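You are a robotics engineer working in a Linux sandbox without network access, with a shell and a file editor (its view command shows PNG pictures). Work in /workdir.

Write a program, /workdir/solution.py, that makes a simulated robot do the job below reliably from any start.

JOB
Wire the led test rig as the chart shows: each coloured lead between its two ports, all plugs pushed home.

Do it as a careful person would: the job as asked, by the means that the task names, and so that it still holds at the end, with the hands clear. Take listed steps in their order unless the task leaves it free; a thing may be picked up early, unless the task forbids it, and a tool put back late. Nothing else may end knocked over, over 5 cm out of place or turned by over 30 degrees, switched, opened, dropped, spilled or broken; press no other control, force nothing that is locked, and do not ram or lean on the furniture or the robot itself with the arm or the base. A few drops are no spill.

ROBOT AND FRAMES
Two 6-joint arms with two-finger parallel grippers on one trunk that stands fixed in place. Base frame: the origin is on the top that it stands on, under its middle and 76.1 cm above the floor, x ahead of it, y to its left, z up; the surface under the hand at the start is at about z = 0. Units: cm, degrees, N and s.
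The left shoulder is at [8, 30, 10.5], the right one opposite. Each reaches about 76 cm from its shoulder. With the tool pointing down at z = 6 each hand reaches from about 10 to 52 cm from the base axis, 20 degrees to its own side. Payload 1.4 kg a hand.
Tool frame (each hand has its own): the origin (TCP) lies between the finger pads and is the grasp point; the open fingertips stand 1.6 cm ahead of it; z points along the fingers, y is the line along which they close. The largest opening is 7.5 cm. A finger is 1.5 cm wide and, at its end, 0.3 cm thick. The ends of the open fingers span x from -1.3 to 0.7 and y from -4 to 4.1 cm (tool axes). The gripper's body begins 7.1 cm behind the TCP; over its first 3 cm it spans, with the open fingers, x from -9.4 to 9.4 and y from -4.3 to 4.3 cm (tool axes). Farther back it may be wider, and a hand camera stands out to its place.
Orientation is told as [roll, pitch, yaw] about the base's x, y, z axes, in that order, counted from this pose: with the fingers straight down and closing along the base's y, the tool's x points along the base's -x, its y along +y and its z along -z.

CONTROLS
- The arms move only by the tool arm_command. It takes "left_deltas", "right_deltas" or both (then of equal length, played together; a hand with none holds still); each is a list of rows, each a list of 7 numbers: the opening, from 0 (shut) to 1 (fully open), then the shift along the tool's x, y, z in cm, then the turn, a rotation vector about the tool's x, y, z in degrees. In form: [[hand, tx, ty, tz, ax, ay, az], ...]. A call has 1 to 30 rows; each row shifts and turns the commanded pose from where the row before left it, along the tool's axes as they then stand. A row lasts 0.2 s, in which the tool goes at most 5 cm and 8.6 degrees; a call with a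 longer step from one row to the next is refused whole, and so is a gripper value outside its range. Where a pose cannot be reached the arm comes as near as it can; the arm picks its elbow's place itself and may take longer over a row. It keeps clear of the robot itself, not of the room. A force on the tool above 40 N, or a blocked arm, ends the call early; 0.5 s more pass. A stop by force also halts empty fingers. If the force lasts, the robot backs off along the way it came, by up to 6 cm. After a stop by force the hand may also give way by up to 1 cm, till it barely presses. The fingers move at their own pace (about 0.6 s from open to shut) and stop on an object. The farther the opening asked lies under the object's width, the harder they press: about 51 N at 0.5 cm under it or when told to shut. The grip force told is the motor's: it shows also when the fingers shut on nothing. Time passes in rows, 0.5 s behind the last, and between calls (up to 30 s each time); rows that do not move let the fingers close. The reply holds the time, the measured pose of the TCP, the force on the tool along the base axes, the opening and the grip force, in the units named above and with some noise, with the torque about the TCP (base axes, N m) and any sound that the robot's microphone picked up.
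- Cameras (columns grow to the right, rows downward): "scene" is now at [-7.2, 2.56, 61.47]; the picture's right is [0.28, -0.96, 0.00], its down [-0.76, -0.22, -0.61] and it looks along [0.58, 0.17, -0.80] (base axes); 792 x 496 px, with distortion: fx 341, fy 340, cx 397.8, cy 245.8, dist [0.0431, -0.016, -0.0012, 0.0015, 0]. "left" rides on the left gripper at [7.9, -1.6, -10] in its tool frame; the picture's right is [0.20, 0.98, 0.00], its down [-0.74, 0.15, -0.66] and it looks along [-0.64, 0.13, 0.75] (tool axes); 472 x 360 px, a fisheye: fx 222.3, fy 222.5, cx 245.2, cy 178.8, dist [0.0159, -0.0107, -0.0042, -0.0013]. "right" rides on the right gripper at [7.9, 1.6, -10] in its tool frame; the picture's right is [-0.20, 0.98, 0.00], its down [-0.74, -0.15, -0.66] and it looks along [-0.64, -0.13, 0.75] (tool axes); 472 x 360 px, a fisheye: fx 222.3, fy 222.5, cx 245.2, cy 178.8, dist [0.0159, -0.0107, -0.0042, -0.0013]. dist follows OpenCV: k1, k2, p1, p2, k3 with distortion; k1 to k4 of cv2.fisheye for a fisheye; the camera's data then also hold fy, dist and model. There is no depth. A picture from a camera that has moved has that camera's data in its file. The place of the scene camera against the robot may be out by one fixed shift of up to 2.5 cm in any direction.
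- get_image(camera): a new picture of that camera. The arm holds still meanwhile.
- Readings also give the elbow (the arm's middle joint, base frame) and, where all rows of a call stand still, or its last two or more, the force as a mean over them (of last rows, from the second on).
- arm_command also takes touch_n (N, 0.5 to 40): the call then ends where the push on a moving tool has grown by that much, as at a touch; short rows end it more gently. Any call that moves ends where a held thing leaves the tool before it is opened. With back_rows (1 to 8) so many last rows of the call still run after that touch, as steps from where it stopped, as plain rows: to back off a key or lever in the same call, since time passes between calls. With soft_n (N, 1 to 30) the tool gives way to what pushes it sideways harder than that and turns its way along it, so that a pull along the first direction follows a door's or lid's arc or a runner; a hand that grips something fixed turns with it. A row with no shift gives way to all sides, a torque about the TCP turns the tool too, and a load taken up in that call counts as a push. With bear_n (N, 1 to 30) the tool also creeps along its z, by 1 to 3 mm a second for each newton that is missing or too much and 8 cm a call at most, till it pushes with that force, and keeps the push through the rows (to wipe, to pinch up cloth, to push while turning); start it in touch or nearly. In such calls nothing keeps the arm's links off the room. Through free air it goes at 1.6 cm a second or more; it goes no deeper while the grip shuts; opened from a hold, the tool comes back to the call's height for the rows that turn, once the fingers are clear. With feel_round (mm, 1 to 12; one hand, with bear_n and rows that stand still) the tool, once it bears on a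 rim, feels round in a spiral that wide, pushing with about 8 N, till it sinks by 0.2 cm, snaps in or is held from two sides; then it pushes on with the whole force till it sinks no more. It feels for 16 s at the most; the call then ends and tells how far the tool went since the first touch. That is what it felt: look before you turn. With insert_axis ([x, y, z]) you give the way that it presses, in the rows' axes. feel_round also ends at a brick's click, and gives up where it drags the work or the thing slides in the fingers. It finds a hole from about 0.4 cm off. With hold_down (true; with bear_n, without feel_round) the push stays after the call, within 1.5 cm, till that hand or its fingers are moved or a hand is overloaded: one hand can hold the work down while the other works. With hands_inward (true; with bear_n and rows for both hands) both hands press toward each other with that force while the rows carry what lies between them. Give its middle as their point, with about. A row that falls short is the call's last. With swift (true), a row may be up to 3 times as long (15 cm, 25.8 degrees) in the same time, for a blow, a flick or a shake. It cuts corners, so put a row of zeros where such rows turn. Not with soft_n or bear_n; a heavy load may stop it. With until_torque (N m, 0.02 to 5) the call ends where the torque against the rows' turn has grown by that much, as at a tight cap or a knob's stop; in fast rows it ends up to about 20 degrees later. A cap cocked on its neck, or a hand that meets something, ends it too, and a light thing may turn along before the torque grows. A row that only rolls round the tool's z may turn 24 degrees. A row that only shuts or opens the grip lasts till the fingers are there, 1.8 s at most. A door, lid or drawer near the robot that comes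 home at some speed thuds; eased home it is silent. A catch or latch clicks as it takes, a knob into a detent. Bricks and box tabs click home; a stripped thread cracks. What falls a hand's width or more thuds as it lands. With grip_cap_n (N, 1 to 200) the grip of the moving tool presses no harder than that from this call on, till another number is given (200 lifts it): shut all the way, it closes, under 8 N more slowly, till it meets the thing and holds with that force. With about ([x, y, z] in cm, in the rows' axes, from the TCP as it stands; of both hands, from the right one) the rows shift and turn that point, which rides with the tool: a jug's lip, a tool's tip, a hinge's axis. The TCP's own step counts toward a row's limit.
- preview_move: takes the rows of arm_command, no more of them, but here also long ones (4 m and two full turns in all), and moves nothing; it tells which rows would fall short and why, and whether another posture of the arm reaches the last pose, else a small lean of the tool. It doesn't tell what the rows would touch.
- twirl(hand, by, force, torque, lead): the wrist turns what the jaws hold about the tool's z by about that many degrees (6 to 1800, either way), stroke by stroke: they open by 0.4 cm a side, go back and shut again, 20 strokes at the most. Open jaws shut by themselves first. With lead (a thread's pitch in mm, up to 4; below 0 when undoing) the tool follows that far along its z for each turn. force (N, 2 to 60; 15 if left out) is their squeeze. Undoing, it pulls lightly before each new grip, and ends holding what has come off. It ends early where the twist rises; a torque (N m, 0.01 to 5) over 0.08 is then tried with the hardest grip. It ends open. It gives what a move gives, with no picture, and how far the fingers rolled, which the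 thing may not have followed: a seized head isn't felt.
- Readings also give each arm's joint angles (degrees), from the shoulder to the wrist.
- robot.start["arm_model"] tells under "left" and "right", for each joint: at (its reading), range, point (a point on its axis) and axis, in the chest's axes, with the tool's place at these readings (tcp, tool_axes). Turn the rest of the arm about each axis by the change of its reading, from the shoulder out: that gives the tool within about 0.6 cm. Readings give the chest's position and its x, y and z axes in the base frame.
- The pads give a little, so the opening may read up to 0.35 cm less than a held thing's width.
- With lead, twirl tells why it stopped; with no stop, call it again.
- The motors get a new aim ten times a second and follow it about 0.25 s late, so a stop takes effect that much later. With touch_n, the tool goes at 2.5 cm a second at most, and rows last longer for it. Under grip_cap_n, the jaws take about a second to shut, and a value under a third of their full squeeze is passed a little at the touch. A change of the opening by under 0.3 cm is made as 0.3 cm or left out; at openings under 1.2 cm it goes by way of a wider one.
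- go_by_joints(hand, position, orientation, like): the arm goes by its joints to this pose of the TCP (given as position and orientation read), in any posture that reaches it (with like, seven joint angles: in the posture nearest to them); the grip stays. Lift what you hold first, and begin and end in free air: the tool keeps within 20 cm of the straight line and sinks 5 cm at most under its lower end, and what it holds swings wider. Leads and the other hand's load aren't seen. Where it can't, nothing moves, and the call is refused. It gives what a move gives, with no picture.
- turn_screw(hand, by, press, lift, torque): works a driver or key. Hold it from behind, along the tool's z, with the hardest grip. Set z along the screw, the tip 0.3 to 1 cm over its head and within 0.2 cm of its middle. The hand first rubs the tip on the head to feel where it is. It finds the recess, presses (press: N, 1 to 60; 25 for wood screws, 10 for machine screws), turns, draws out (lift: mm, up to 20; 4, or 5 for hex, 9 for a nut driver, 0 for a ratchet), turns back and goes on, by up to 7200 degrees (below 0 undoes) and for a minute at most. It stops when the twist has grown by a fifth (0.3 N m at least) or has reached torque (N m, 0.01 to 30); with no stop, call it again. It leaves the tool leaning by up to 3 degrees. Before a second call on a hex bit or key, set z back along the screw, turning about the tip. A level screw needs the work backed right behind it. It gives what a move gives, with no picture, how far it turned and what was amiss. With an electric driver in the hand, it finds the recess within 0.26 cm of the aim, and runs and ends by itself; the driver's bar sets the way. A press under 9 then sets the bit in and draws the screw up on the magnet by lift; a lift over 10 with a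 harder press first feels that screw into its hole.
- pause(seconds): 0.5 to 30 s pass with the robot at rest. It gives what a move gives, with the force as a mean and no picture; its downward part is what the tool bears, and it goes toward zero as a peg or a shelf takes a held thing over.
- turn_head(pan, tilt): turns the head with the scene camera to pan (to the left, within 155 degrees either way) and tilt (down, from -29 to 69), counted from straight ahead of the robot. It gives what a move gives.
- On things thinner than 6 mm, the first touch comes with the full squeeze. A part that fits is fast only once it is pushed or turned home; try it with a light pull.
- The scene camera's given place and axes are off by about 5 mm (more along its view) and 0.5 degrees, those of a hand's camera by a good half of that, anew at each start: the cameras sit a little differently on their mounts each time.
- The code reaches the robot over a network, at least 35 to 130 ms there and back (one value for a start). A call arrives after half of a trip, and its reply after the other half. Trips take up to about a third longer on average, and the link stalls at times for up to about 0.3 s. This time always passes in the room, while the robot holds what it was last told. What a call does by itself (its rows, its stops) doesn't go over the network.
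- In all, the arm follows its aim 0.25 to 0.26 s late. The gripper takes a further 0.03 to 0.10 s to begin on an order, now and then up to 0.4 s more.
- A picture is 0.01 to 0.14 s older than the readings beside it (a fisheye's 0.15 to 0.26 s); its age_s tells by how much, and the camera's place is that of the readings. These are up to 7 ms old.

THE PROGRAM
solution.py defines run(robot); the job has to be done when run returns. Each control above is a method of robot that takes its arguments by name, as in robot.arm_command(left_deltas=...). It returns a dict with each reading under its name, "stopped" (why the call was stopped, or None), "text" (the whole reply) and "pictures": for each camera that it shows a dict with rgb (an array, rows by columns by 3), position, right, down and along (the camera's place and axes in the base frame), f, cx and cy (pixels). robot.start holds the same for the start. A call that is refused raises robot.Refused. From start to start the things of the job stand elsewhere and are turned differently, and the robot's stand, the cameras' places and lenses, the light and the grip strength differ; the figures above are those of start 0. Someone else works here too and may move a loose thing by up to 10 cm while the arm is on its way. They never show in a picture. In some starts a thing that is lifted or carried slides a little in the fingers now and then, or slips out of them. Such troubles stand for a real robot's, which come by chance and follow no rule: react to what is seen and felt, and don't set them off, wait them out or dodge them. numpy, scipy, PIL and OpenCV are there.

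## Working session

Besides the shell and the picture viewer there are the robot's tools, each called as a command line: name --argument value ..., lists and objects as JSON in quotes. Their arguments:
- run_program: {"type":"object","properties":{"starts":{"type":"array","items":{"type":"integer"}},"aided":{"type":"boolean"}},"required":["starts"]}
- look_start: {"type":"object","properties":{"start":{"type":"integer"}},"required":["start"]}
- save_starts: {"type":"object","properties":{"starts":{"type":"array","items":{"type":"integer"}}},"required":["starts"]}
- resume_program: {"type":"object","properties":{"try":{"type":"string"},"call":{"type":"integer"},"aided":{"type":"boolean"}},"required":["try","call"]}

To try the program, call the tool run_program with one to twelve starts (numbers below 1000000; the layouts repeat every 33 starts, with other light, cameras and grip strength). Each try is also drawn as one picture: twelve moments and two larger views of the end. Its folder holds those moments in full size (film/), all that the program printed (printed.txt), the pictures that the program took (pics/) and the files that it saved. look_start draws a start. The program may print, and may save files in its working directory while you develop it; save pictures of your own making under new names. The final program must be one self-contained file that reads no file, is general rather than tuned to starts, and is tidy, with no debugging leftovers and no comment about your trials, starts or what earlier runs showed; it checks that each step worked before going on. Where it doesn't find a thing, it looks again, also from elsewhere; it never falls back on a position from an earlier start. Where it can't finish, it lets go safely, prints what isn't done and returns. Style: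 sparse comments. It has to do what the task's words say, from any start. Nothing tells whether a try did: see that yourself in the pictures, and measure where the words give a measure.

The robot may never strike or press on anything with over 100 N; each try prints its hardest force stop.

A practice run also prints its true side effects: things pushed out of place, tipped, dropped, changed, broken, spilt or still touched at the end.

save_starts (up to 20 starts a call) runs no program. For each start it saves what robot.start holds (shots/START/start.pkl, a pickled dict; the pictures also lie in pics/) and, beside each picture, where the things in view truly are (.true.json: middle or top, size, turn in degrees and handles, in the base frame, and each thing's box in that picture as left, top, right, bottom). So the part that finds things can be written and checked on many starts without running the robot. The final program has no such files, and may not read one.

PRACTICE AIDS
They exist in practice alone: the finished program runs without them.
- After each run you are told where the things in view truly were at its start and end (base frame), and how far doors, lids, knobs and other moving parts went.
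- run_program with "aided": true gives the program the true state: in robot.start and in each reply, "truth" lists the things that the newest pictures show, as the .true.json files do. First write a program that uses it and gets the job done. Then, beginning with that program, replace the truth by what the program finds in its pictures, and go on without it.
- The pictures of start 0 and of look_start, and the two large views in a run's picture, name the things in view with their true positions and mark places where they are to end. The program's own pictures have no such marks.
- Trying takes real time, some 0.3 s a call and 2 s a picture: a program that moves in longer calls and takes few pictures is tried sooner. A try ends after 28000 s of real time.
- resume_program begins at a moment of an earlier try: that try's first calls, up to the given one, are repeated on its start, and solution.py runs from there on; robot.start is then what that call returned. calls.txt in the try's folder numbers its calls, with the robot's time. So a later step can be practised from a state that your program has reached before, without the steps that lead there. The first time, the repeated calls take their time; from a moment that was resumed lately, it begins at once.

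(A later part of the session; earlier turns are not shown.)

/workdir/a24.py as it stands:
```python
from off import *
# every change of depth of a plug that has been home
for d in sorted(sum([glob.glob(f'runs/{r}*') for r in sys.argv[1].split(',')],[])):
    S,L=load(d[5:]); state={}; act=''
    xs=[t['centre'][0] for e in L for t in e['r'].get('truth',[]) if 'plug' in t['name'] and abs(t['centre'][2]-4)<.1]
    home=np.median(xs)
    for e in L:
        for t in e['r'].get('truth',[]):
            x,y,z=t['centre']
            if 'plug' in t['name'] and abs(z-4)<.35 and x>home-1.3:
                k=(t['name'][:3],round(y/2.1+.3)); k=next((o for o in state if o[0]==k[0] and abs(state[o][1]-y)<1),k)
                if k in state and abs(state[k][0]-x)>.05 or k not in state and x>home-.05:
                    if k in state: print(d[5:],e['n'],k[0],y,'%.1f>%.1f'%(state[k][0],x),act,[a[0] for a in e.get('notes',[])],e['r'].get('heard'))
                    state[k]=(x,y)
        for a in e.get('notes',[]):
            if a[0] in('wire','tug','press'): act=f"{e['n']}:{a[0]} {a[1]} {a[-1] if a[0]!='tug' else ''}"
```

run_program --starts '[5031,5005,5006,5058,5063,5034,5035,5036,5040,5043,5047,5048]' --aided true

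```text
start 5031: the program ran to its end; ended at 733 s after 534 calls; force stops 0; side effects: none; picture: runs/032_start5031/film.png
truly, at the start (base frame, cm): black test lead middle [28.2, 38.6, 0.3]; black test plug middle [38.7, 40.0, 0.6], turned -95.0 degrees; black test plug middle [38.3, 35.4, 0.6], turned -95.0 degrees; red test lead middle [24.5, 28.9, 0.3]; red test plug middle [34.7, 26.0, 0.6], turned -119.0 degrees; red test plug middle [32.4, 21.9, 0.6], turned -119.0 degrees; orange test lead middle [29.4, 14.8, 0.3]; orange test plug middle [39.9, 16.6, 0.6], turned -93.0 degrees; orange test plug middle [39.6, 12.0, 0.6], turned -93.0 degrees; blue test lead middle [28.5, 1.8, 0.3]; blue test plug middle [38.8, 4.6, 0.6], turned -87.0 degrees; blue test plug middle [39.0, 0.0, 0.6], turned -88.0 degrees; yellow test lead middle [21.4, -7.3, 0.4]; yellow test plug middle [30.0, -1.5, 0.6], turned -72.0 degrees; yellow test plug middle [31.9, -5.3, 0.6], turned -69.0 degrees; green test lead middle [25.5, -9.4, 0.3]
truly, at the end (base frame, cm): black test lead middle [36.0, 20.5, 3.4]; black test plug middle [43.4, 9.6, 4.0], turned -90.0 degrees; black test plug middle [43.4, 31.4, 4.0], turned -90.0 degrees; red test lead middle [33.7, 29.5, 1.9]; red test plug middle [43.4, 35.6, 4.0], turned -90.0 degrees; red test plug middle [43.4, 24.6, 4.0], turned -90.0 degrees; orange test lead middle [33.3, 17.0, 2.1]; orange test plug middle [43.4, 20.4, 4.0], turned -90.0 degrees; orange test plug middle [43.4, 13.8, 4.0], turned -90.0 degrees; blue test lead middle [34.5, -3.9, 2.4]; blue test plug middle [43.4, 1.2, 4.0], turned -90.0 degrees; blue test plug middle [43.4, -13.6, 4.0], turned -91.0 degrees; yellow test lead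 middle [33.8, -2.1, 2.1]; yellow test plug middle [43.4, 5.4, 4.0], turned -90.0 degrees; yellow test plug middle [43.4, -9.4, 4.0], turned -90.0 degrees; green test lead middle [34.5, -15.0, 2.2]
0 missing ['All plugs are home.'] cpu 58

start 5005: the program ran to its end; ended at 789 s after 565 calls; force stops 0; side effects: none; picture: runs/032_start5005/film.png
truly, at the start (base frame, cm): black test lead middle [21.7, 42.8, 0.3]; black test plug middle [32.2, 44.6, 0.6], turned -93.0 degrees; black test plug middle [32.0, 40.0, 0.6], turned -93.0 degrees; red test lead middle [19.4, 29.3, 0.3]; red test plug middle [29.8, 31.1, 0.6], turned -93.0 degrees; red test plug middle [29.6, 26.5, 0.6], turned -93.0 degrees; orange test lead middle [25.5, 20.4, 0.3]; orange test plug middle [36.0, 22.1, 0.6], turned -93.0 degrees; orange test plug middle [35.7, 17.5, 0.6], turned -93.0 degrees; blue test lead middle [26.0, 6.1, 0.3]; blue test plug middle [35.9, 10.0, 0.6], turned -81.0 degrees; blue test plug middle [36.6, 5.5, 0.6], turned -81.0 degrees; yellow test lead middle [23.8, -1.4, 0.3]; yellow test plug middle [34.3, 0.1, 0.6], turned -94.0 degrees; yellow test plug middle [33.9, -4.4, 0.6], turned -94.0 degrees; green test lead middle [19.7, -13.1, 0.3]
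truly, at the end (base frame, cm): black test lead middle [35.9, 25.5, 3.3]; black test plug middle [43.4, 14.6, 4.0], turned -90.0 degrees; black test plug middle [43.4, 36.4, 4.0], turned -90.0 degrees; red test lead middle [33.6, 35.1, 2.0]; red test plug middle [43.4, 40.6, 4.0], turned -90.0 degrees; red test plug middle [43.4, 29.6, 4.0], turned -90.0 degrees; orange test lead middle [33.3, 21.8, 2.1]; orange test plug middle [43.4, 25.4, 4.0], turned -90.0 degrees; orange test plug middle [43.4, 18.8, 4.0], turned -90.0 degrees; blue test lead middle [35.1, -1.2, 2.6]; blue test plug middle [43.4, -8.6, 4.0], turned -90.0 degrees; blue test plug middle [43.4, 6.2, 4.0], turned -90.0 degrees; yellow test lead middle [33.9, 2.9, 2.0]; yellow test plug middle [43.4, 10.4, 4.0], turned -90.0 degrees; yellow test plug middle [43.4, -4.4, 4.0], turned -90.0 degrees; green test lead middle [34.5, -9.8, 2.3]
0 missing ['All plugs are home.'] cpu 70

start 5006: the program ran to its end; ended at 1208 s after 829 calls; force stops 2, the hardest at 43 N; side effects: none; picture: runs/032_start5006/film.png
truly, at the start (base frame, cm): black test lead middle [23.8, 46.2, 0.3]; black test plug middle [34.5, 46.6, 0.6], turned -101.0 degrees; black test plug middle [33.6, 42.0, 0.6], turned -101.0 degrees; red test lead middle [21.4, 27.3, 0.3]; red test plug middle [30.9, 32.0, 0.6], turned -76.0 degrees; red test plug middle [32.0, 27.5, 0.6], turned -76.0 degrees; orange test lead middle [22.6, 20.6, 0.3]; orange test plug middle [32.8, 23.2, 0.6], turned -88.0 degrees; orange test plug middle [33.0, 18.6, 0.6], turned -88.0 degrees; blue test lead middle [23.1, 12.1, 0.3]; blue test plug middle [33.6, 13.8, 0.6], turned -93.0 degrees; blue test plug middle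 [33.3, 9.2, 0.6], turned -93.0 degrees; yellow test lead middle [16.3, 0.7, 0.3]; yellow test plug middle [26.9, 0.7, 0.6], turned -103.0 degrees; yellow test plug middle [25.9, -3.8, 0.6], turned -103.0 degrees; green test lead middle [15.4, -8.6, 0.3]
truly, at the end (base frame, cm): black test lead middle [32.7, 25.6, 3.6]; black test plug middle [38.4, 36.4, 4.0], turned -89.0 degrees; black test plug middle [38.4, 14.6, 4.0], turned -90.0 degrees; red test lead middle [29.2, 33.7, 1.8]; red test plug middle [38.3, 40.6, 4.0], turned -89.0 degrees; red test plug middle [38.4, 29.6, 4.0], turned -90.0 degrees; orange test lead middle [28.3, 22.2, 2.1]; orange test plug middle [38.4, 25.4, 4.0], turned -90.0 degrees; orange test plug middle [38.4, 18.8, 4.0], turned -90.0 degrees; blue test lead middle [29.8, -0.1, 2.0]; blue test plug middle [38.4, 6.2, 4.0], turned -89.0 degrees; blue test plug middle [38.4, -8.6, 4.0], turned -90.0 degrees; yellow test lead middle [31.3, 4.4, 3.3]; yellow test plug middle [38.4, 10.4, 4.0], turned 90.0 degrees; yellow test plug middle [38.4, -4.4, 4.0], turned -90.0 degrees; green test lead middle [30.0, -9.8, 2.5]
0 missing ['All plugs are home.'] cpu 107

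start 5058: the program ran to its end; ended at 1109 s after 801 calls; force stops 1, the hardest at 40 N; side effects: none; picture: runs/032_start5058/film.png
truly, at the start (base frame, cm): black test lead middle [21.7, 34.7, 0.3]; black test plug middle [32.0, 37.1, 0.6], turned -89.0 degrees; black test plug middle [32.1, 32.5, 0.6], turned -89.0 degrees; red test lead middle [20.5, 27.1, 0.3]; red test plug middle [31.0, 25.5, 0.6], turned -111.0 degrees; red test plug middle [29.4, 21.2, 0.6], turned -111.0 degrees; orange test lead middle [21.7, 14.1, 0.3]; orange test plug middle [32.1, 15.9, 0.6], turned -93.0 degrees; orange test plug middle [31.9, 11.3, 0.6], turned -93.0 degrees; blue test lead middle [25.7, 6.4, 0.3]; blue test plug middle [36.3, 6.5, 0.6], turned -102.0 degrees; blue test plug middle [35.4, 2.0, 0.6], turned -102.0 degrees; yellow test lead middle [26.8, -8.3, 0.3]; yellow test plug middle [37.0, -5.3, 0.6], turned -87.0 degrees; yellow test plug middle [37.2, -10.0, 0.6], turned -87.0 degrees; green test lead middle [19.8, -10.7, 0.4]
truly, at the end (base frame, cm): black test lead middle [35.0, 20.4, 2.7]; black test plug middle [43.4, 31.4, 4.0], turned -90.0 degrees; black test plug middle [43.4, 9.6, 4.0], turned -91.0 degrees; red test lead middle [34.6, 30.0, 2.2]; red test plug middle [43.4, 24.6, 4.0], turned -90.0 degrees; red test plug middle [43.4, 35.6, 4.0], turned -90.0 degrees; orange test lead middle [33.3, 17.2, 2.1]; orange test plug middle [43.4, 20.4, 4.0], turned -90.0 degrees; orange test plug middle [43.4, 13.8, 4.0], turned -90.0 degrees; blue test lead middle [33.9, -5.4, 2.2]; blue test plug middle [43.4, 1.2, 4.0], turned -90.0 degrees; blue test plug middle [43.4, -13.6, 4.0], turned -90.0 degrees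; yellow test lead middle [34.1, -2.9, 2.2]; yellow test plug middle [43.4, 5.4, 4.0], turned -89.0 degrees; yellow test plug middle [43.4, -9.4, 4.0], turned -90.0 degrees; green test lead middle [34.4, -14.8, 2.6]
0 missing ['All plugs are home.'] cpu 102

start 5063: the program ran to its end; ended at 993 s after 730 calls; force stops 0; side effects: none; picture: runs/032_start5063/film.png
truly, at the start (base frame, cm): black test lead middle [19.0, 22.9, 0.4]; black test plug middle [28.5, 27.4, 0.6], turned -75.0 degrees; black test plug middle [29.7, 23.3, 0.6], turned -78.0 degrees; red test lead middle [20.5, 17.1, 0.3]; red test plug middle [31.2, 17.1, 0.6], turned -99.0 degrees; red test plug middle [30.1, 12.6, 0.6], turned -103.0 degrees; orange test lead middle [23.3, 6.2, 0.3]; orange test plug middle [34.8, 6.3, 0.6], turned -97.0 degrees; orange test plug middle [31.4, -0.3, 0.6], turned -113.0 degrees; blue test lead middle [24.4, -2.7, 0.3]; blue test plug middle [34.4, -2.9, 0.6], turned -108.0 degrees; blue test plug middle [34.2, -7.9, 0.6], turned -107.0 degrees; yellow test lead middle [25.4, -21.1, 0.3]; yellow test plug middle [31.7, -13.4, 0.6], turned -61.0 degrees; yellow test plug middle [36.6, -18.1, 0.6], turned -64.0 degrees; green test lead middle [26.5, -24.0, 0.5]
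truly, at the end (base frame, cm): black test lead middle [34.9, 10.4, 2.8]; black test plug middle [43.4, 21.4, 4.0], turned -90.0 degrees; black test plug middle [43.4, -0.4, 4.0], turned -91.0 degrees; red test lead middle [33.5, 19.8, 2.1]; red test plug middle [43.4, 25.6, 4.0], turned -90.0 degrees; red test plug middle [43.4, 14.6, 4.0], turned -90.0 degrees; orange test lead middle [33.3, 7.1, 2.1]; orange test plug middle [43.4, 10.4, 4.0], turned -90.0 degrees; orange test plug middle [43.4, 3.8, 4.0], turned -91.0 degrees; blue test lead middle [33.8, -16.3, 2.2]; blue test plug middle [43.4, -8.8, 4.0], turned -89.0 degrees; blue test plug middle [43.4, -23.6, 4.0], turned -90.0 degrees; yellow test lead middle [33.9, -12.1, 2.1]; yellow test plug middle [43.4, -4.6, 4.0], turned -90.0 degrees; yellow test plug middle [43.4, -19.4, 4.0], turned -90.0 degrees; green test lead middle [34.6, -25.1, 2.0]
0 missing ['All plugs are home.'] cpu 99

start 5034: the program ran to its end; ended at 741 s after 522 calls; force stops 0; side effects: none; picture: runs/032_start5034/film.png
truly, at the start (base frame, cm): black test lead middle [26.9, 30.0, 0.6]; black test plug middle [28.5, 40.6, 0.7], turned -23.0 degrees; black test plug middle [35.4, 37.5, 0.7], turned -39.0 degrees; red test lead middle [28.0, 29.7, 0.3]; red test plug middle [38.7, 27.7, 0.6], turned -111.0 degrees; red test plug middle [36.3, 23.8, 0.6], turned -109.0 degrees; orange test lead middle [26.9, 19.5, 0.3]; orange test plug middle [37.3, 17.2, 0.6], turned -116.0 degrees; orange test plug middle [35.3, 13.0, 0.6], turned -116.0 degrees; blue test lead middle [28.1, 1.6, 0.3]; blue test plug middle [37.3, 6.9, 0.6], turned -73.0 degrees; blue test plug middle [38.6, 2.5, 0.6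], turned -73.0 degrees; yellow test lead middle [28.2, -7.9, 0.3]; yellow test plug middle [37.6, -3.2, 0.6], turned -76.0 degrees; yellow test plug middle [38.8, -7.6, 0.6], turned -76.0 degrees; green test lead middle [18.3, -18.5, 0.3]
truly, at the end (base frame, cm): black test lead middle [35.7, 20.3, 3.1]; black test plug middle [43.4, 9.6, 4.0], turned -90.0 degrees; black test plug middle [43.4, 31.4, 4.0], turned -90.0 degrees; red test lead middle [33.5, 30.1, 2.1]; red test plug middle [43.4, 35.6, 4.0], turned -90.0 degrees; red test plug middle [43.4, 24.6, 4.0], turned -90.0 degrees; orange test lead middle [33.3, 16.6, 2.1]; orange test plug middle [43.4, 20.4, 4.0], turned -90.0 degrees; orange test plug middle [43.4, 13.8, 4.0], turned -90.0 degrees; blue test lead middle [35.2, -6.2, 2.5]; blue test plug middle [43.4, -13.6, 4.0], turned -90.0 degrees; blue test plug middle [43.4, 1.2, 4.0], turned -90.0 degrees; yellow test lead middle [33.9, -2.1, 2.0]; yellow test plug middle [43.4, 5.4, 4.0], turned -90.0 degrees; yellow test plug middle [43.4, -9.4, 4.0], turned -90.0 degrees; green test lead middle [34.4, -14.9, 2.4]
0 missing ['All plugs are home.'] cpu 62

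start 5035: the program ran to its end; ended at 859 s after 575 calls; force stops 0; side effects: none; picture: runs/032_start5035/film.png
truly, at the start (base frame, cm): black test lead middle [25.4, 29.0, 0.3]; black test plug middle [35.5, 25.7, 0.6], turned -120.0 degrees; black test plug middle [33.2, 21.7, 0.6], turned -120.0 degrees; red test lead middle [19.9, 13.4, 0.3]; red test plug middle [30.5, 14.5, 0.6], turned -97.0 degrees; red test plug middle [29.8, 9.9, 0.7], turned -96.0 degrees; orange test lead middle [29.1, 10.4, 0.3]; orange test plug middle [39.2, 7.1, 0.6], turned -121.0 degrees; orange test plug middle [36.9, 3.2, 0.6], turned -121.0 degrees; blue test lead middle [28.5, -2.0, 0.3]; blue test plug middle [39.1, -1.6, 0.6], turned -100.0 degrees; blue test plug middle [38.3, -6.1, 0.6], turned -100.0 degrees; yellow test lead middle [19.2, -6.0, 0.3]; yellow test plug middle [29.8, -6.4, 0.6], turned -105.0 degrees; yellow test plug middle [28.6, -10.9, 0.6], turned -105.0 degrees; green test lead middle [22.3, -20.2, 0.3]
truly, at the end (base frame, cm): black test lead middle [35.4, 11.2, 2.9]; black test plug middle [43.3, 21.4, 4.0], turned -89.0 degrees; black test plug middle [43.3, -0.4, 4.0], turned -90.0 degrees; red test lead middle [33.4, 20.2, 2.8]; red test plug middle [43.4, 25.6, 4.0], turned -90.0 degrees; red test plug middle [43.4, 14.6, 4.0], turned -90.0 degrees; orange test lead middle [33.3, 7.1, 2.0]; orange test plug middle [43.4, 10.4, 4.0], turned -90.0 degrees; orange test plug middle [43.4, 3.8, 4.0], turned -90.0 degrees; blue test lead middle [33.9, -16.2, 2.1]; blue test plug middle [43.4, -8.8, 4.0], turned -90.0 degrees; blue test plug middle [43.4, -23.6, 4.0], turned -90.0 degrees; yellow test lead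 middle [33.8, -12.0, 2.2]; yellow test plug middle [43.4, -4.6, 4.0], turned -90.0 degrees; yellow test plug middle [43.4, -19.4, 4.0], turned -90.0 degrees; green test lead middle [34.5, -24.9, 2.2]
0 missing ['All plugs are home.'] cpu 68

start 5036: the program ran to its end; ended at 766 s after 554 calls; force stops 0; side effects: none; picture: runs/032_start5036/film.png
truly, at the start (base frame, cm): black test lead middle [23.9, 30.8, 0.4]; black test plug middle [33.7, 35.0, 0.6], turned -81.0 degrees; black test plug middle [34.4, 30.3, 0.7], turned -80.0 degrees; red test lead middle [29.4, 26.8, 0.3]; red test plug middle [40.2, 26.6, 0.6], turned -102.0 degrees; red test plug middle [38.7, 22.2, 0.6], turned -104.0 degrees; orange test lead middle [20.9, 16.0, 0.3]; orange test plug middle [31.5, 15.9, 0.6], turned -103.0 degrees; orange test plug middle [30.4, 11.5, 0.6], turned -103.0 degrees; blue test lead middle [22.9, 8.3, 0.3]; blue test plug middle [33.4, 7.1, 0.6], turned -109.0 degrees; blue test plug middle [32.0, 2.8, 0.6], turned -109.0 degrees; yellow test lead middle [26.8, -5.2, 0.3]; yellow test plug middle [37.4, -4.9, 0.6], turned -101.0 degrees; yellow test plug middle [36.5, -9.4, 0.6], turned -101.0 degrees; green test lead middle [25.0, -16.7, 0.3]
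truly, at the end (base frame, cm): black test lead middle [36.3, 20.4, 2.9]; black test plug middle [43.4, 9.6, 4.0], turned -90.0 degrees; black test plug middle [43.4, 31.4, 4.0], turned -90.0 degrees; red test lead middle [33.5, 30.0, 2.1]; red test plug middle [43.4, 35.6, 4.0], turned -90.0 degrees; red test plug middle [43.4, 24.6, 4.0], turned -90.0 degrees; orange test lead middle [33.3, 16.8, 2.0]; orange test plug middle [43.4, 20.4, 4.0], turned -90.0 degrees; orange test plug middle [43.4, 13.8, 4.0], turned -90.0 degrees; blue test lead middle [33.9, -5.1, 2.2]; blue test plug middle [43.4, 1.2, 4.0], turned -90.0 degrees; blue test plug middle [43.4, -13.6, 4.0], turned -90.0 degrees; yellow test lead middle [34.0, -3.0, 2.2]; yellow test plug middle [43.4, 5.4, 4.0], turned -90.0 degrees; yellow test plug middle [43.4, -9.4, 4.0], turned -90.0 degrees; green test lead middle [34.4, -14.8, 2.4]
0 missing ['All plugs are home.'] cpu 61

start 5040: the program ran to its end; ended at 795 s after 580 calls; force stops 0; side effects: none; picture: runs/032_start5040/film.png
truly, at the start (base frame, cm): black test lead middle [25.0, 27.8, 0.3]; black test plug middle [32.1, 35.7, 0.6], turned -53.0 degrees; black test plug middle [34.8, 32.0, 0.6], turned -52.0 degrees; red test lead middle [21.1, 19.1, 0.3]; red test plug middle [29.5, 25.6, 0.6], turned -65.0 degrees; red test plug middle [31.4, 21.4, 0.6], turned -65.0 degrees; orange test lead middle [29.2, 16.3, 0.3]; orange test plug middle [39.8, 18.8, 0.6], turned -99.0 degrees; orange test plug middle [39.1, 14.2, 0.6], turned -99.0 degrees; blue test lead middle [24.5, 3.2, 0.3]; blue test plug middle [35.1, 4.2, 0.6], turned -97.0 degrees; blue test plug middle [34.5, -0.4, 0.6], turned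 -97.0 degrees; yellow test lead middle [29.6, -11.7, 0.3]; yellow test plug middle [37.9, -5.1, 0.6], turned -64.0 degrees; yellow test plug middle [39.9, -9.2, 0.6], turned -64.0 degrees; green test lead middle [26.0, -20.4, 0.3]
truly, at the end (base frame, cm): black test lead middle [37.4, 20.5, 3.0]; black test plug middle [43.4, 9.6, 4.0], turned -91.0 degrees; black test plug middle [43.4, 31.4, 4.0], turned -90.0 degrees; red test lead middle [36.7, 26.0, 3.9]; red test plug middle [43.4, 35.6, 4.0], turned -90.0 degrees; red test plug middle [43.4, 24.6, 4.0], turned -90.0 degrees; orange test lead middle [33.5, 15.6, 2.1]; orange test plug middle [43.4, 20.4, 4.0], turned -90.0 degrees; orange test plug middle [43.4, 13.8, 4.0], turned -90.0 degrees; blue test lead middle [33.9, -5.1, 2.3]; blue test plug middle [43.4, 1.2, 4.0], turned -90.0 degrees; blue test plug middle [43.4, -13.6, 4.0], turned -90.0 degrees; yellow test lead middle [34.0, -2.9, 2.2]; yellow test plug middle [43.4, 5.4, 4.0], turned -89.0 degrees; yellow test plug middle [43.4, -9.4, 4.0], turned -90.0 degrees; green test lead middle [34.5, -14.7, 2.4]
0 missing ['All plugs are home.'] cpu 65

start 5043: the program ran to its end; ended at 835 s after 582 calls; force stops 0; side effects: none; picture: runs/032_start5043/film.png
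truly, at the start (base frame, cm): black test lead middle [21.5, 28.1, 0.3]; black test plug middle [32.1, 27.0, 0.6], turned -108.0 degrees; black test plug middle [30.7, 22.6, 0.6], turned -108.0 degrees; red test lead middle [21.0, 17.4, 0.3]; red test plug middle [31.6, 17.9, 0.6], turned -100.0 degrees; red test plug middle [30.8, 13.3, 0.6], turned -100.0 degrees; orange test lead middle [24.0, 5.9, 0.3]; orange test plug middle [34.3, 8.3, 0.6], turned -90.0 degrees; orange test plug middle [34.3, 3.7, 0.6], turned -90.0 degrees; blue test lead middle [20.9, -2.4, 0.3]; blue test plug middle [31.5, -1.6, 0.6], turned -99.0 degrees; blue test plug middle [30.8, -6.2, 0.6], turned -99.0 degrees; yellow test lead middle [28.5, -9.2, 0.3]; yellow test plug middle [39.0, -6.8, 0.6], turned -95.0 degrees; yellow test plug middle [38.6, -11.4, 0.6], turned -95.0 degrees; green test lead middle [26.6, -31.0, 0.5]
truly, at the end (base frame, cm): black test lead middle [35.9, 10.7, 3.4]; black test plug middle [43.4, -0.4, 4.0], turned -90.0 degrees; black test plug middle [43.4, 21.4, 4.0], turned -90.0 degrees; red test lead middle [33.5, 20.1, 2.1]; red test plug middle [43.4, 25.6, 4.0], turned -90.0 degrees; red test plug middle [43.4, 14.6, 4.0], turned -90.0 degrees; orange test lead middle [33.3, 6.9, 2.1]; orange test plug middle [43.4, 10.4, 4.0], turned -91.0 degrees; orange test plug middle [43.4, 3.8, 4.0], turned -90.0 degrees; blue test lead middle [35.1, -16.2, 2.8]; blue test plug middle [43.4, -23.6, 4.0], turned -90.0 degrees; blue test plug middle [43.4, -8.8, 4.0], turned -90.0 degrees; yellow test lead middle [33.9, -12.5, 2.1]; yellow test plug middle [43.4, -4.6, 4.0], turned -90.0 degrees; yellow test plug middle [43.4, -19.4, 4.0], turned -90.0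 degrees; green test lead middle [34.4, -24.7, 2.6]
0 missing ['All plugs are home.'] cpu 83

start 5047: the program ran to its end; ended at 869 s after 597 calls; force stops 0; side effects: none; picture: runs/032_start5047/film.png
truly, at the start (base frame, cm): black test lead middle [21.7, 23.2, 0.3]; black test plug middle [30.9, 28.6, 0.6], turned -72.0 degrees; black test plug middle [32.3, 24.2, 0.6], turned -72.0 degrees; red test lead middle [28.7, 16.8, 0.3]; red test plug middle [39.2, 15.4, 0.6], turned -111.0 degrees; red test plug middle [37.6, 11.1, 0.6], turned -111.0 degrees; orange test lead middle [20.6, -1.0, 0.4]; orange test plug middle [29.8, 4.5, 0.6], turned -71.0 degrees; orange test plug middle [30.8, 0.7, 0.6], turned -68.0 degrees; blue test lead middle [26.0, -5.6, 0.4]; blue test plug middle [36.2, -4.3, 0.6], turned -96.0 degrees; blue test plug middle [36.4, -8.9, 0.6], turned -95.0 degrees; yellow test lead middle [20.6, -17.9, 0.3]; yellow test plug middle [29.2, -11.4, 0.6], turned -64.0 degrees; yellow test plug middle [30.6, -15.5, 0.6], turned -66.0 degrees; green test lead middle [20.6, -25.1, 0.4]
truly, at the end (base frame, cm): black test lead middle [35.7, 10.4, 3.1]; black test plug middle [43.4, -0.4, 4.0], turned -91.0 degrees; black test plug middle [43.4, 21.4, 4.0], turned -90.0 degrees; red test lead middle [33.5, 20.1, 2.1]; red test plug middle [43.4, 25.6, 4.0], turned -90.0 degrees; red test plug middle [43.4, 14.6, 4.0], turned -90.0 degrees; orange test lead middle [33.3, 6.6, 2.1]; orange test plug middle [43.4, 10.4, 4.0], turned -90.0 degrees; orange test plug middle [43.4, 3.8, 4.0], turned -90.0 degrees; blue test lead middle [33.8, -16.3, 2.3]; blue test plug middle [43.4, -8.8, 4.0], turned -89.0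 degrees; blue test plug middle [43.4, -23.6, 4.0], turned -90.0 degrees; yellow test lead middle [33.9, -12.1, 2.1]; yellow test plug middle [43.4, -4.6, 4.0], turned -90.0 degrees; yellow test plug middle [43.4, -19.4, 4.0], turned -90.0 degrees; green test lead middle [34.5, -24.9, 2.3]
0 missing ['All plugs are home.'] cpu 79

start 5048: the program ran to its end; ended at 1064 s after 765 calls; force stops 0; side effects: none; picture: runs/032_start5048/film.png
truly, at the start (base frame, cm): black test lead middle [28.2, 36.6, 0.3]; black test plug middle [35.7, 44.1, 0.6], turned -58.0 degrees; black test plug middle [38.1, 40.3, 0.6], turned -58.0 degrees; red test lead middle [19.4, 29.1, 0.4]; red test plug middle [30.0, 29.8, 0.6], turned -99.0 degrees; red test plug middle [29.3, 25.3, 0.7], turned -99.0 degrees; orange test lead middle [28.3, 24.2, 0.3]; orange test plug middle [38.6, 22.1, 0.6], turned -114.0 degrees; orange test plug middle [36.8, 17.9, 0.6], turned -114.0 degrees; blue test lead middle [27.7, 5.6, 0.3]; blue test plug middle [37.2, 10.2, 0.6], turned -77.0 degrees; blue test plug middle [38.4, 5.7, 0.6], turned -77.0 degrees; yellow test lead middle [19.4, 3.4, 0.4]; yellow test plug middle [30.1, 4.8, 0.7], turned -90.0 degrees; yellow test plug middle [29.2, 0.2, 0.6], turned -97.0 degrees; green test lead middle [29.5, -4.4, 0.3]
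truly, at the end (base frame, cm): black test lead middle [35.0, 25.6, 2.6]; black test plug middle [43.4, 36.4, 4.0], turned -90.0 degrees; black test plug middle [43.4, 14.6, 4.0], turned -91.0 degrees; red test lead middle [33.5, 35.1, 2.2]; red test plug middle [43.4, 40.6, 4.0], turned -90.0 degrees; red test plug middle [43.4, 29.6, 4.0], turned -90.0 degrees; orange test lead middle [33.3, 22.2, 2.0]; orange test plug middle [43.4, 25.4, 4.0], turned -90.0 degrees; orange test plug middle [43.4, 18.8, 4.0], turned -90.0 degrees; blue test lead middle [33.6, -1.1, 3.0]; blue test plug middle [43.4, 6.2, 4.0], turned -90.0 degrees; blue test plug middle [43.4, -8.6, 4.0], turned -90.0 degrees; yellow test lead middle [34.4, 4.3, 2.3]; yellow test plug middle [43.4, 10.4, 4.0], turned -90.0 degrees; yellow test plug middle [43.4, -4.4, 4.0], turned -91.0 degrees; green test lead middle [34.5, -9.7, 2.2]
0 missing ['All plugs are home.'] cpu 92
```

```bash
cd /workdir; python3 a24.py 032; python3 s.py 032 bad | grep -v -E ' s 16/-?[048]!$'; cat fin.py; python3 fin.py 032
```

```text
032_start5006 454 red 40.6 38.4>38.3 443:wire black 5 ['light'] None
032_start5006 459 red 40.5 38.3>38.4 443:wire black 5 [] None
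032_start5006 460 red 40.6 38.4>38.3 443:wire black 5 [] None
032_start5006 471 red 40.5 38.3>38.4 463:tug black  [] None
032_start5006 475 red 40.8 38.4>38.3 463:tug black  ['carry'] None
032_start5006 489 red 40.6 38.3>38.4 480:press red 0 ['push6/0', 'lead'] None
032_start5006 544 red 40.6 38.4>38.3 536:tug black  ['pinch'] None
032_start5006 600 yel -4.3 38.4>38.3 587:tug blue  [] pop
032_start5006 725 yel -4.4 38.3>37.2 701:wire yellow 9 ['stroke-0.35', 'felt'] None
032_start5006 726 yel -4.4 37.2>37.8 701:wire yellow 9 ['push6/0', 'lead'] None
032_start5006 727 yel -4.4 37.8>38.0 701:wire yellow 9 ['push12/0', 'lead'] None
032_start5006 728 yel -4.4 38.0>38.4 701:wire yellow 9 ['push16/0', 'lead'] snap
032_start5006 763 yel 10.4 38.4>37.9 734:wire yellow 6 ['push16/4', 'lead'] None
032_start5006 765 yel 10.4 37.9>38.4 734:wire yellow 6 ['push16/-4', 'lead'] snap
032_start5035 395 bla -0.1 43.4>43.3 381:wire red 0 ['carry'] None
032_start5035 396 bla 21.3 43.4>43.3 381:wire red 0 [] None
032_start5040 427 blu 1.2 43.4>43.3 411:press blue 7 ['push24/-4', 'lead'] None
032_start5040 428 blu 1.2 43.3>43.4 411:press blue 7 ['push24/0', 'lead'] None
032_start5058 577 blu -13.6 43.4>43.3 560:press blue 10 ['push16/-8', 'lead'] None
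032_start5058 579 blu -13.6 43.3>43.4 560:press blue 10 ['push24/0', 'lead'] None
== 032_start5005 clean 11 of 14 t t789
  474 wire bla (-13,32,3)>1^^^ S(-0.0,-0.3)^ s 12/0!
== 032_start5006 clean 10 of 29 t t1208
  443 wire bla (-5,32,26)>5 e0,3 c0.18 W0.0 g1.02,-1.09
  463 tug bla (-4,32,35)>(-8,34) s2 k0 cr0.2 e0,3
  480 press red>0 16/4?
  502 search black 32.78 1.18
  502 tug bla (-3,33,32)>(-10,33) s4 k0 cr0.07 e0,1
  517 wire bla (-4,35,46)>5 e0,1 W0.79 g0.56,-1.66
  536 tug bla (-4,35,44)>(-9,36) s2 k0 cr0.17 e0,2
  587 tug blu (-5,-1,31)>(-10,6) s4 k0 cr0.02 e-5,0 POP
  604 press yel>9 W0.0 g0.62,-1.01
  619 press yel>6 W0.0 g0.74,-0.97
  632 tug blu (-3,-1,13)>(-9,3) s3 k0 cr0.6 e-5,0
  691 wire yel (-2,0,-39)>9 e-1.5,-1 c0.11
  811 press bla>5 16/4?
== 032_start5031 clean 12 of 15 t t733
  479 wire yel (-10,-11,-50)>9 e-1.5,-1 W0.06 g-0.23,-2.34
== 032_start5034 clean 12 of 14 t t741
== 032_start5035 clean 12 of 17 t t859
  381 wire red (-13,20,-4)>0 cr0.36 SNAG
  436 tug red (-16,13,-67)>(-21,19) s4 k0 cr0.52
  487 tug yel (-14,-5,15)>(-22,-7) s5 k0 cr0.41
== 032_start5036 clean 12 of 14 t t766
== 032_start5040 clean 10 of 16 t t795
  392 press blu>7 16/4?
  411 press blu>7 30/0?
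== 032_start5043 clean 11 of 17 t t835
  344 tug pur (-5,-26,67)>(-11,-25) s3 k0 cr0.45 e0,1
  359 tug pur (-4,-27,48)>(-13,-27) s5 k0 cr0.32 e-3,-1
  449 wire blu (-10,7,45)>10^^^ S(0.1,-0.3) s 12/0!
  501 tug bla (-15,29,-24)>(-19,23) s2 k-25 cr0.6
== 032_start5047 clean 11 of 18 t t869
  168 tug gre (-12,-25,4)>(-12,-28) s0 k0 cr0.41
  400 press ora>4 16/4?
  419 tug bla (-13,31,30)>(-22,31) s6 k0 cr0.6 SNAG
  436 tug bla (-14,30,23)>(-22,23) s4 k-25 cr0.6
== 032_start5048 clean 11 of 25 t t1064
  134 wire pur (-16,-14,39)>11 cr0.38 c0.22 W0.0 g1.14,-0.74
  330 wire bla (-7,31,31)>5 e0,1^^^ S(0.1,-0.9)^^^ S(0.1,-0.6) s 12/0!
  445 tug red (-13,19,-1)>(-15,22) s2 k0 cr0.52
  492 tug red (-14,14,-81)>(-16,24) s4 k0 cr0.51
  507 tug red (-15,18,-81)>(-19,19) s2 k0 cr0.6
  590 wire yel (-14,-9,-55)>9 W1.12 g0.21,-1.85 s 16/8?^ S(-0.0,-0.6) s 30/0?
  670 press yel>9 W0.0 g1.19,-0.62
  687 search yellow -10.23 0.53
  691 search yellow 1.77 0.53
  695 search yellow -22.23 0.53
  695 tug yel (-10,-10,168)>(-10,-7) s0 k180 cr0. e-1.5,0 c0.21 c0.16 W0.0 g0.86,-1.1
  714 tug yel (-4,2,19)>(-9,8) s2 k0 cr0. e-1.5,0
== 032_start5058 clean 11 of 22 t t1109
  165 wire red (-16,18,-18)>2 SNAG
  187 wire ora (-13,8,-4)>4 W1.2 g0.69,-1.13^ S(0.0,-0.6)^ S(0.1,-0.8) S(0.0,-0.9) S(0.2,-1.0)^ S(-0.1,-1.0)
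  450 tug bla (-13,29,-1)>(-15,36) s2 k-25 cr0.6
  467 tug bla (-12,35,-9)>(-16,43) s5 k0 cr0.54
  520 wire yel (-3,-15,-30)>9 e0,1 W0.91 g0.61,-1.57
  540 press blu>10 W1.15 g0.16,-0.96 16/4?
  560 press blu>10 30/0?
  587 tug yel (-3,-15,-37)>(-11,-9) s4 k0 cr0.14
== 032_start5063 clean 11 of 20 t t993
  373 tug bla (-15,30,17)>(-20,22) s3 k0 cr0.6
  428 tug bla (-16,30,79)>(-11,27) s2 k0 cr0.56
  495 wire pur (-16,-26,5)>11 SNAG
  519 wire pur (-14,-33,0)>13 W1.21 g1.04,-0.99^^ S(0.1,-0.3) S(-0.1,-0.5) S(-0.0,-0.8) S(0.2,-1.0)^ S(-0.3,-0.9)
  625 tug pur (-8,-35,-14)>(-12,-38) s3 k0 cr0.46
  641 wire pur (-8,-36,30)>13 c0.20 c0.19 W0.0 g0.28,-2.23
from off import *
# last scene picture of each try, rectified at port height: fin.py RUN
ims=[];k=.1
for d in sorted(glob.glob(f'runs/{sys.argv[1]}*')):
    S,L=load(d[5:]); sc=shots(L,'scene'); eye=[e['more']['cam'] for e,c in sc if 'cam' in e.get('more',{})][0]
    y,x=np.meshgrid(np.arange(40,-40,-k),np.arange(5,-19,-k)); im=sc[-1][1].at(eye).sample(np.dstack([x,y,0*x+4]))
    im=np.ascontiguousarray(255*np.clip(im/np.percentile(im,97),0,1)**.8); cv2.putText(im,d[9:],(5,232),0,.6,(0,0,255),2); ims.append(im)
save('b',sheet(ims,2))
```

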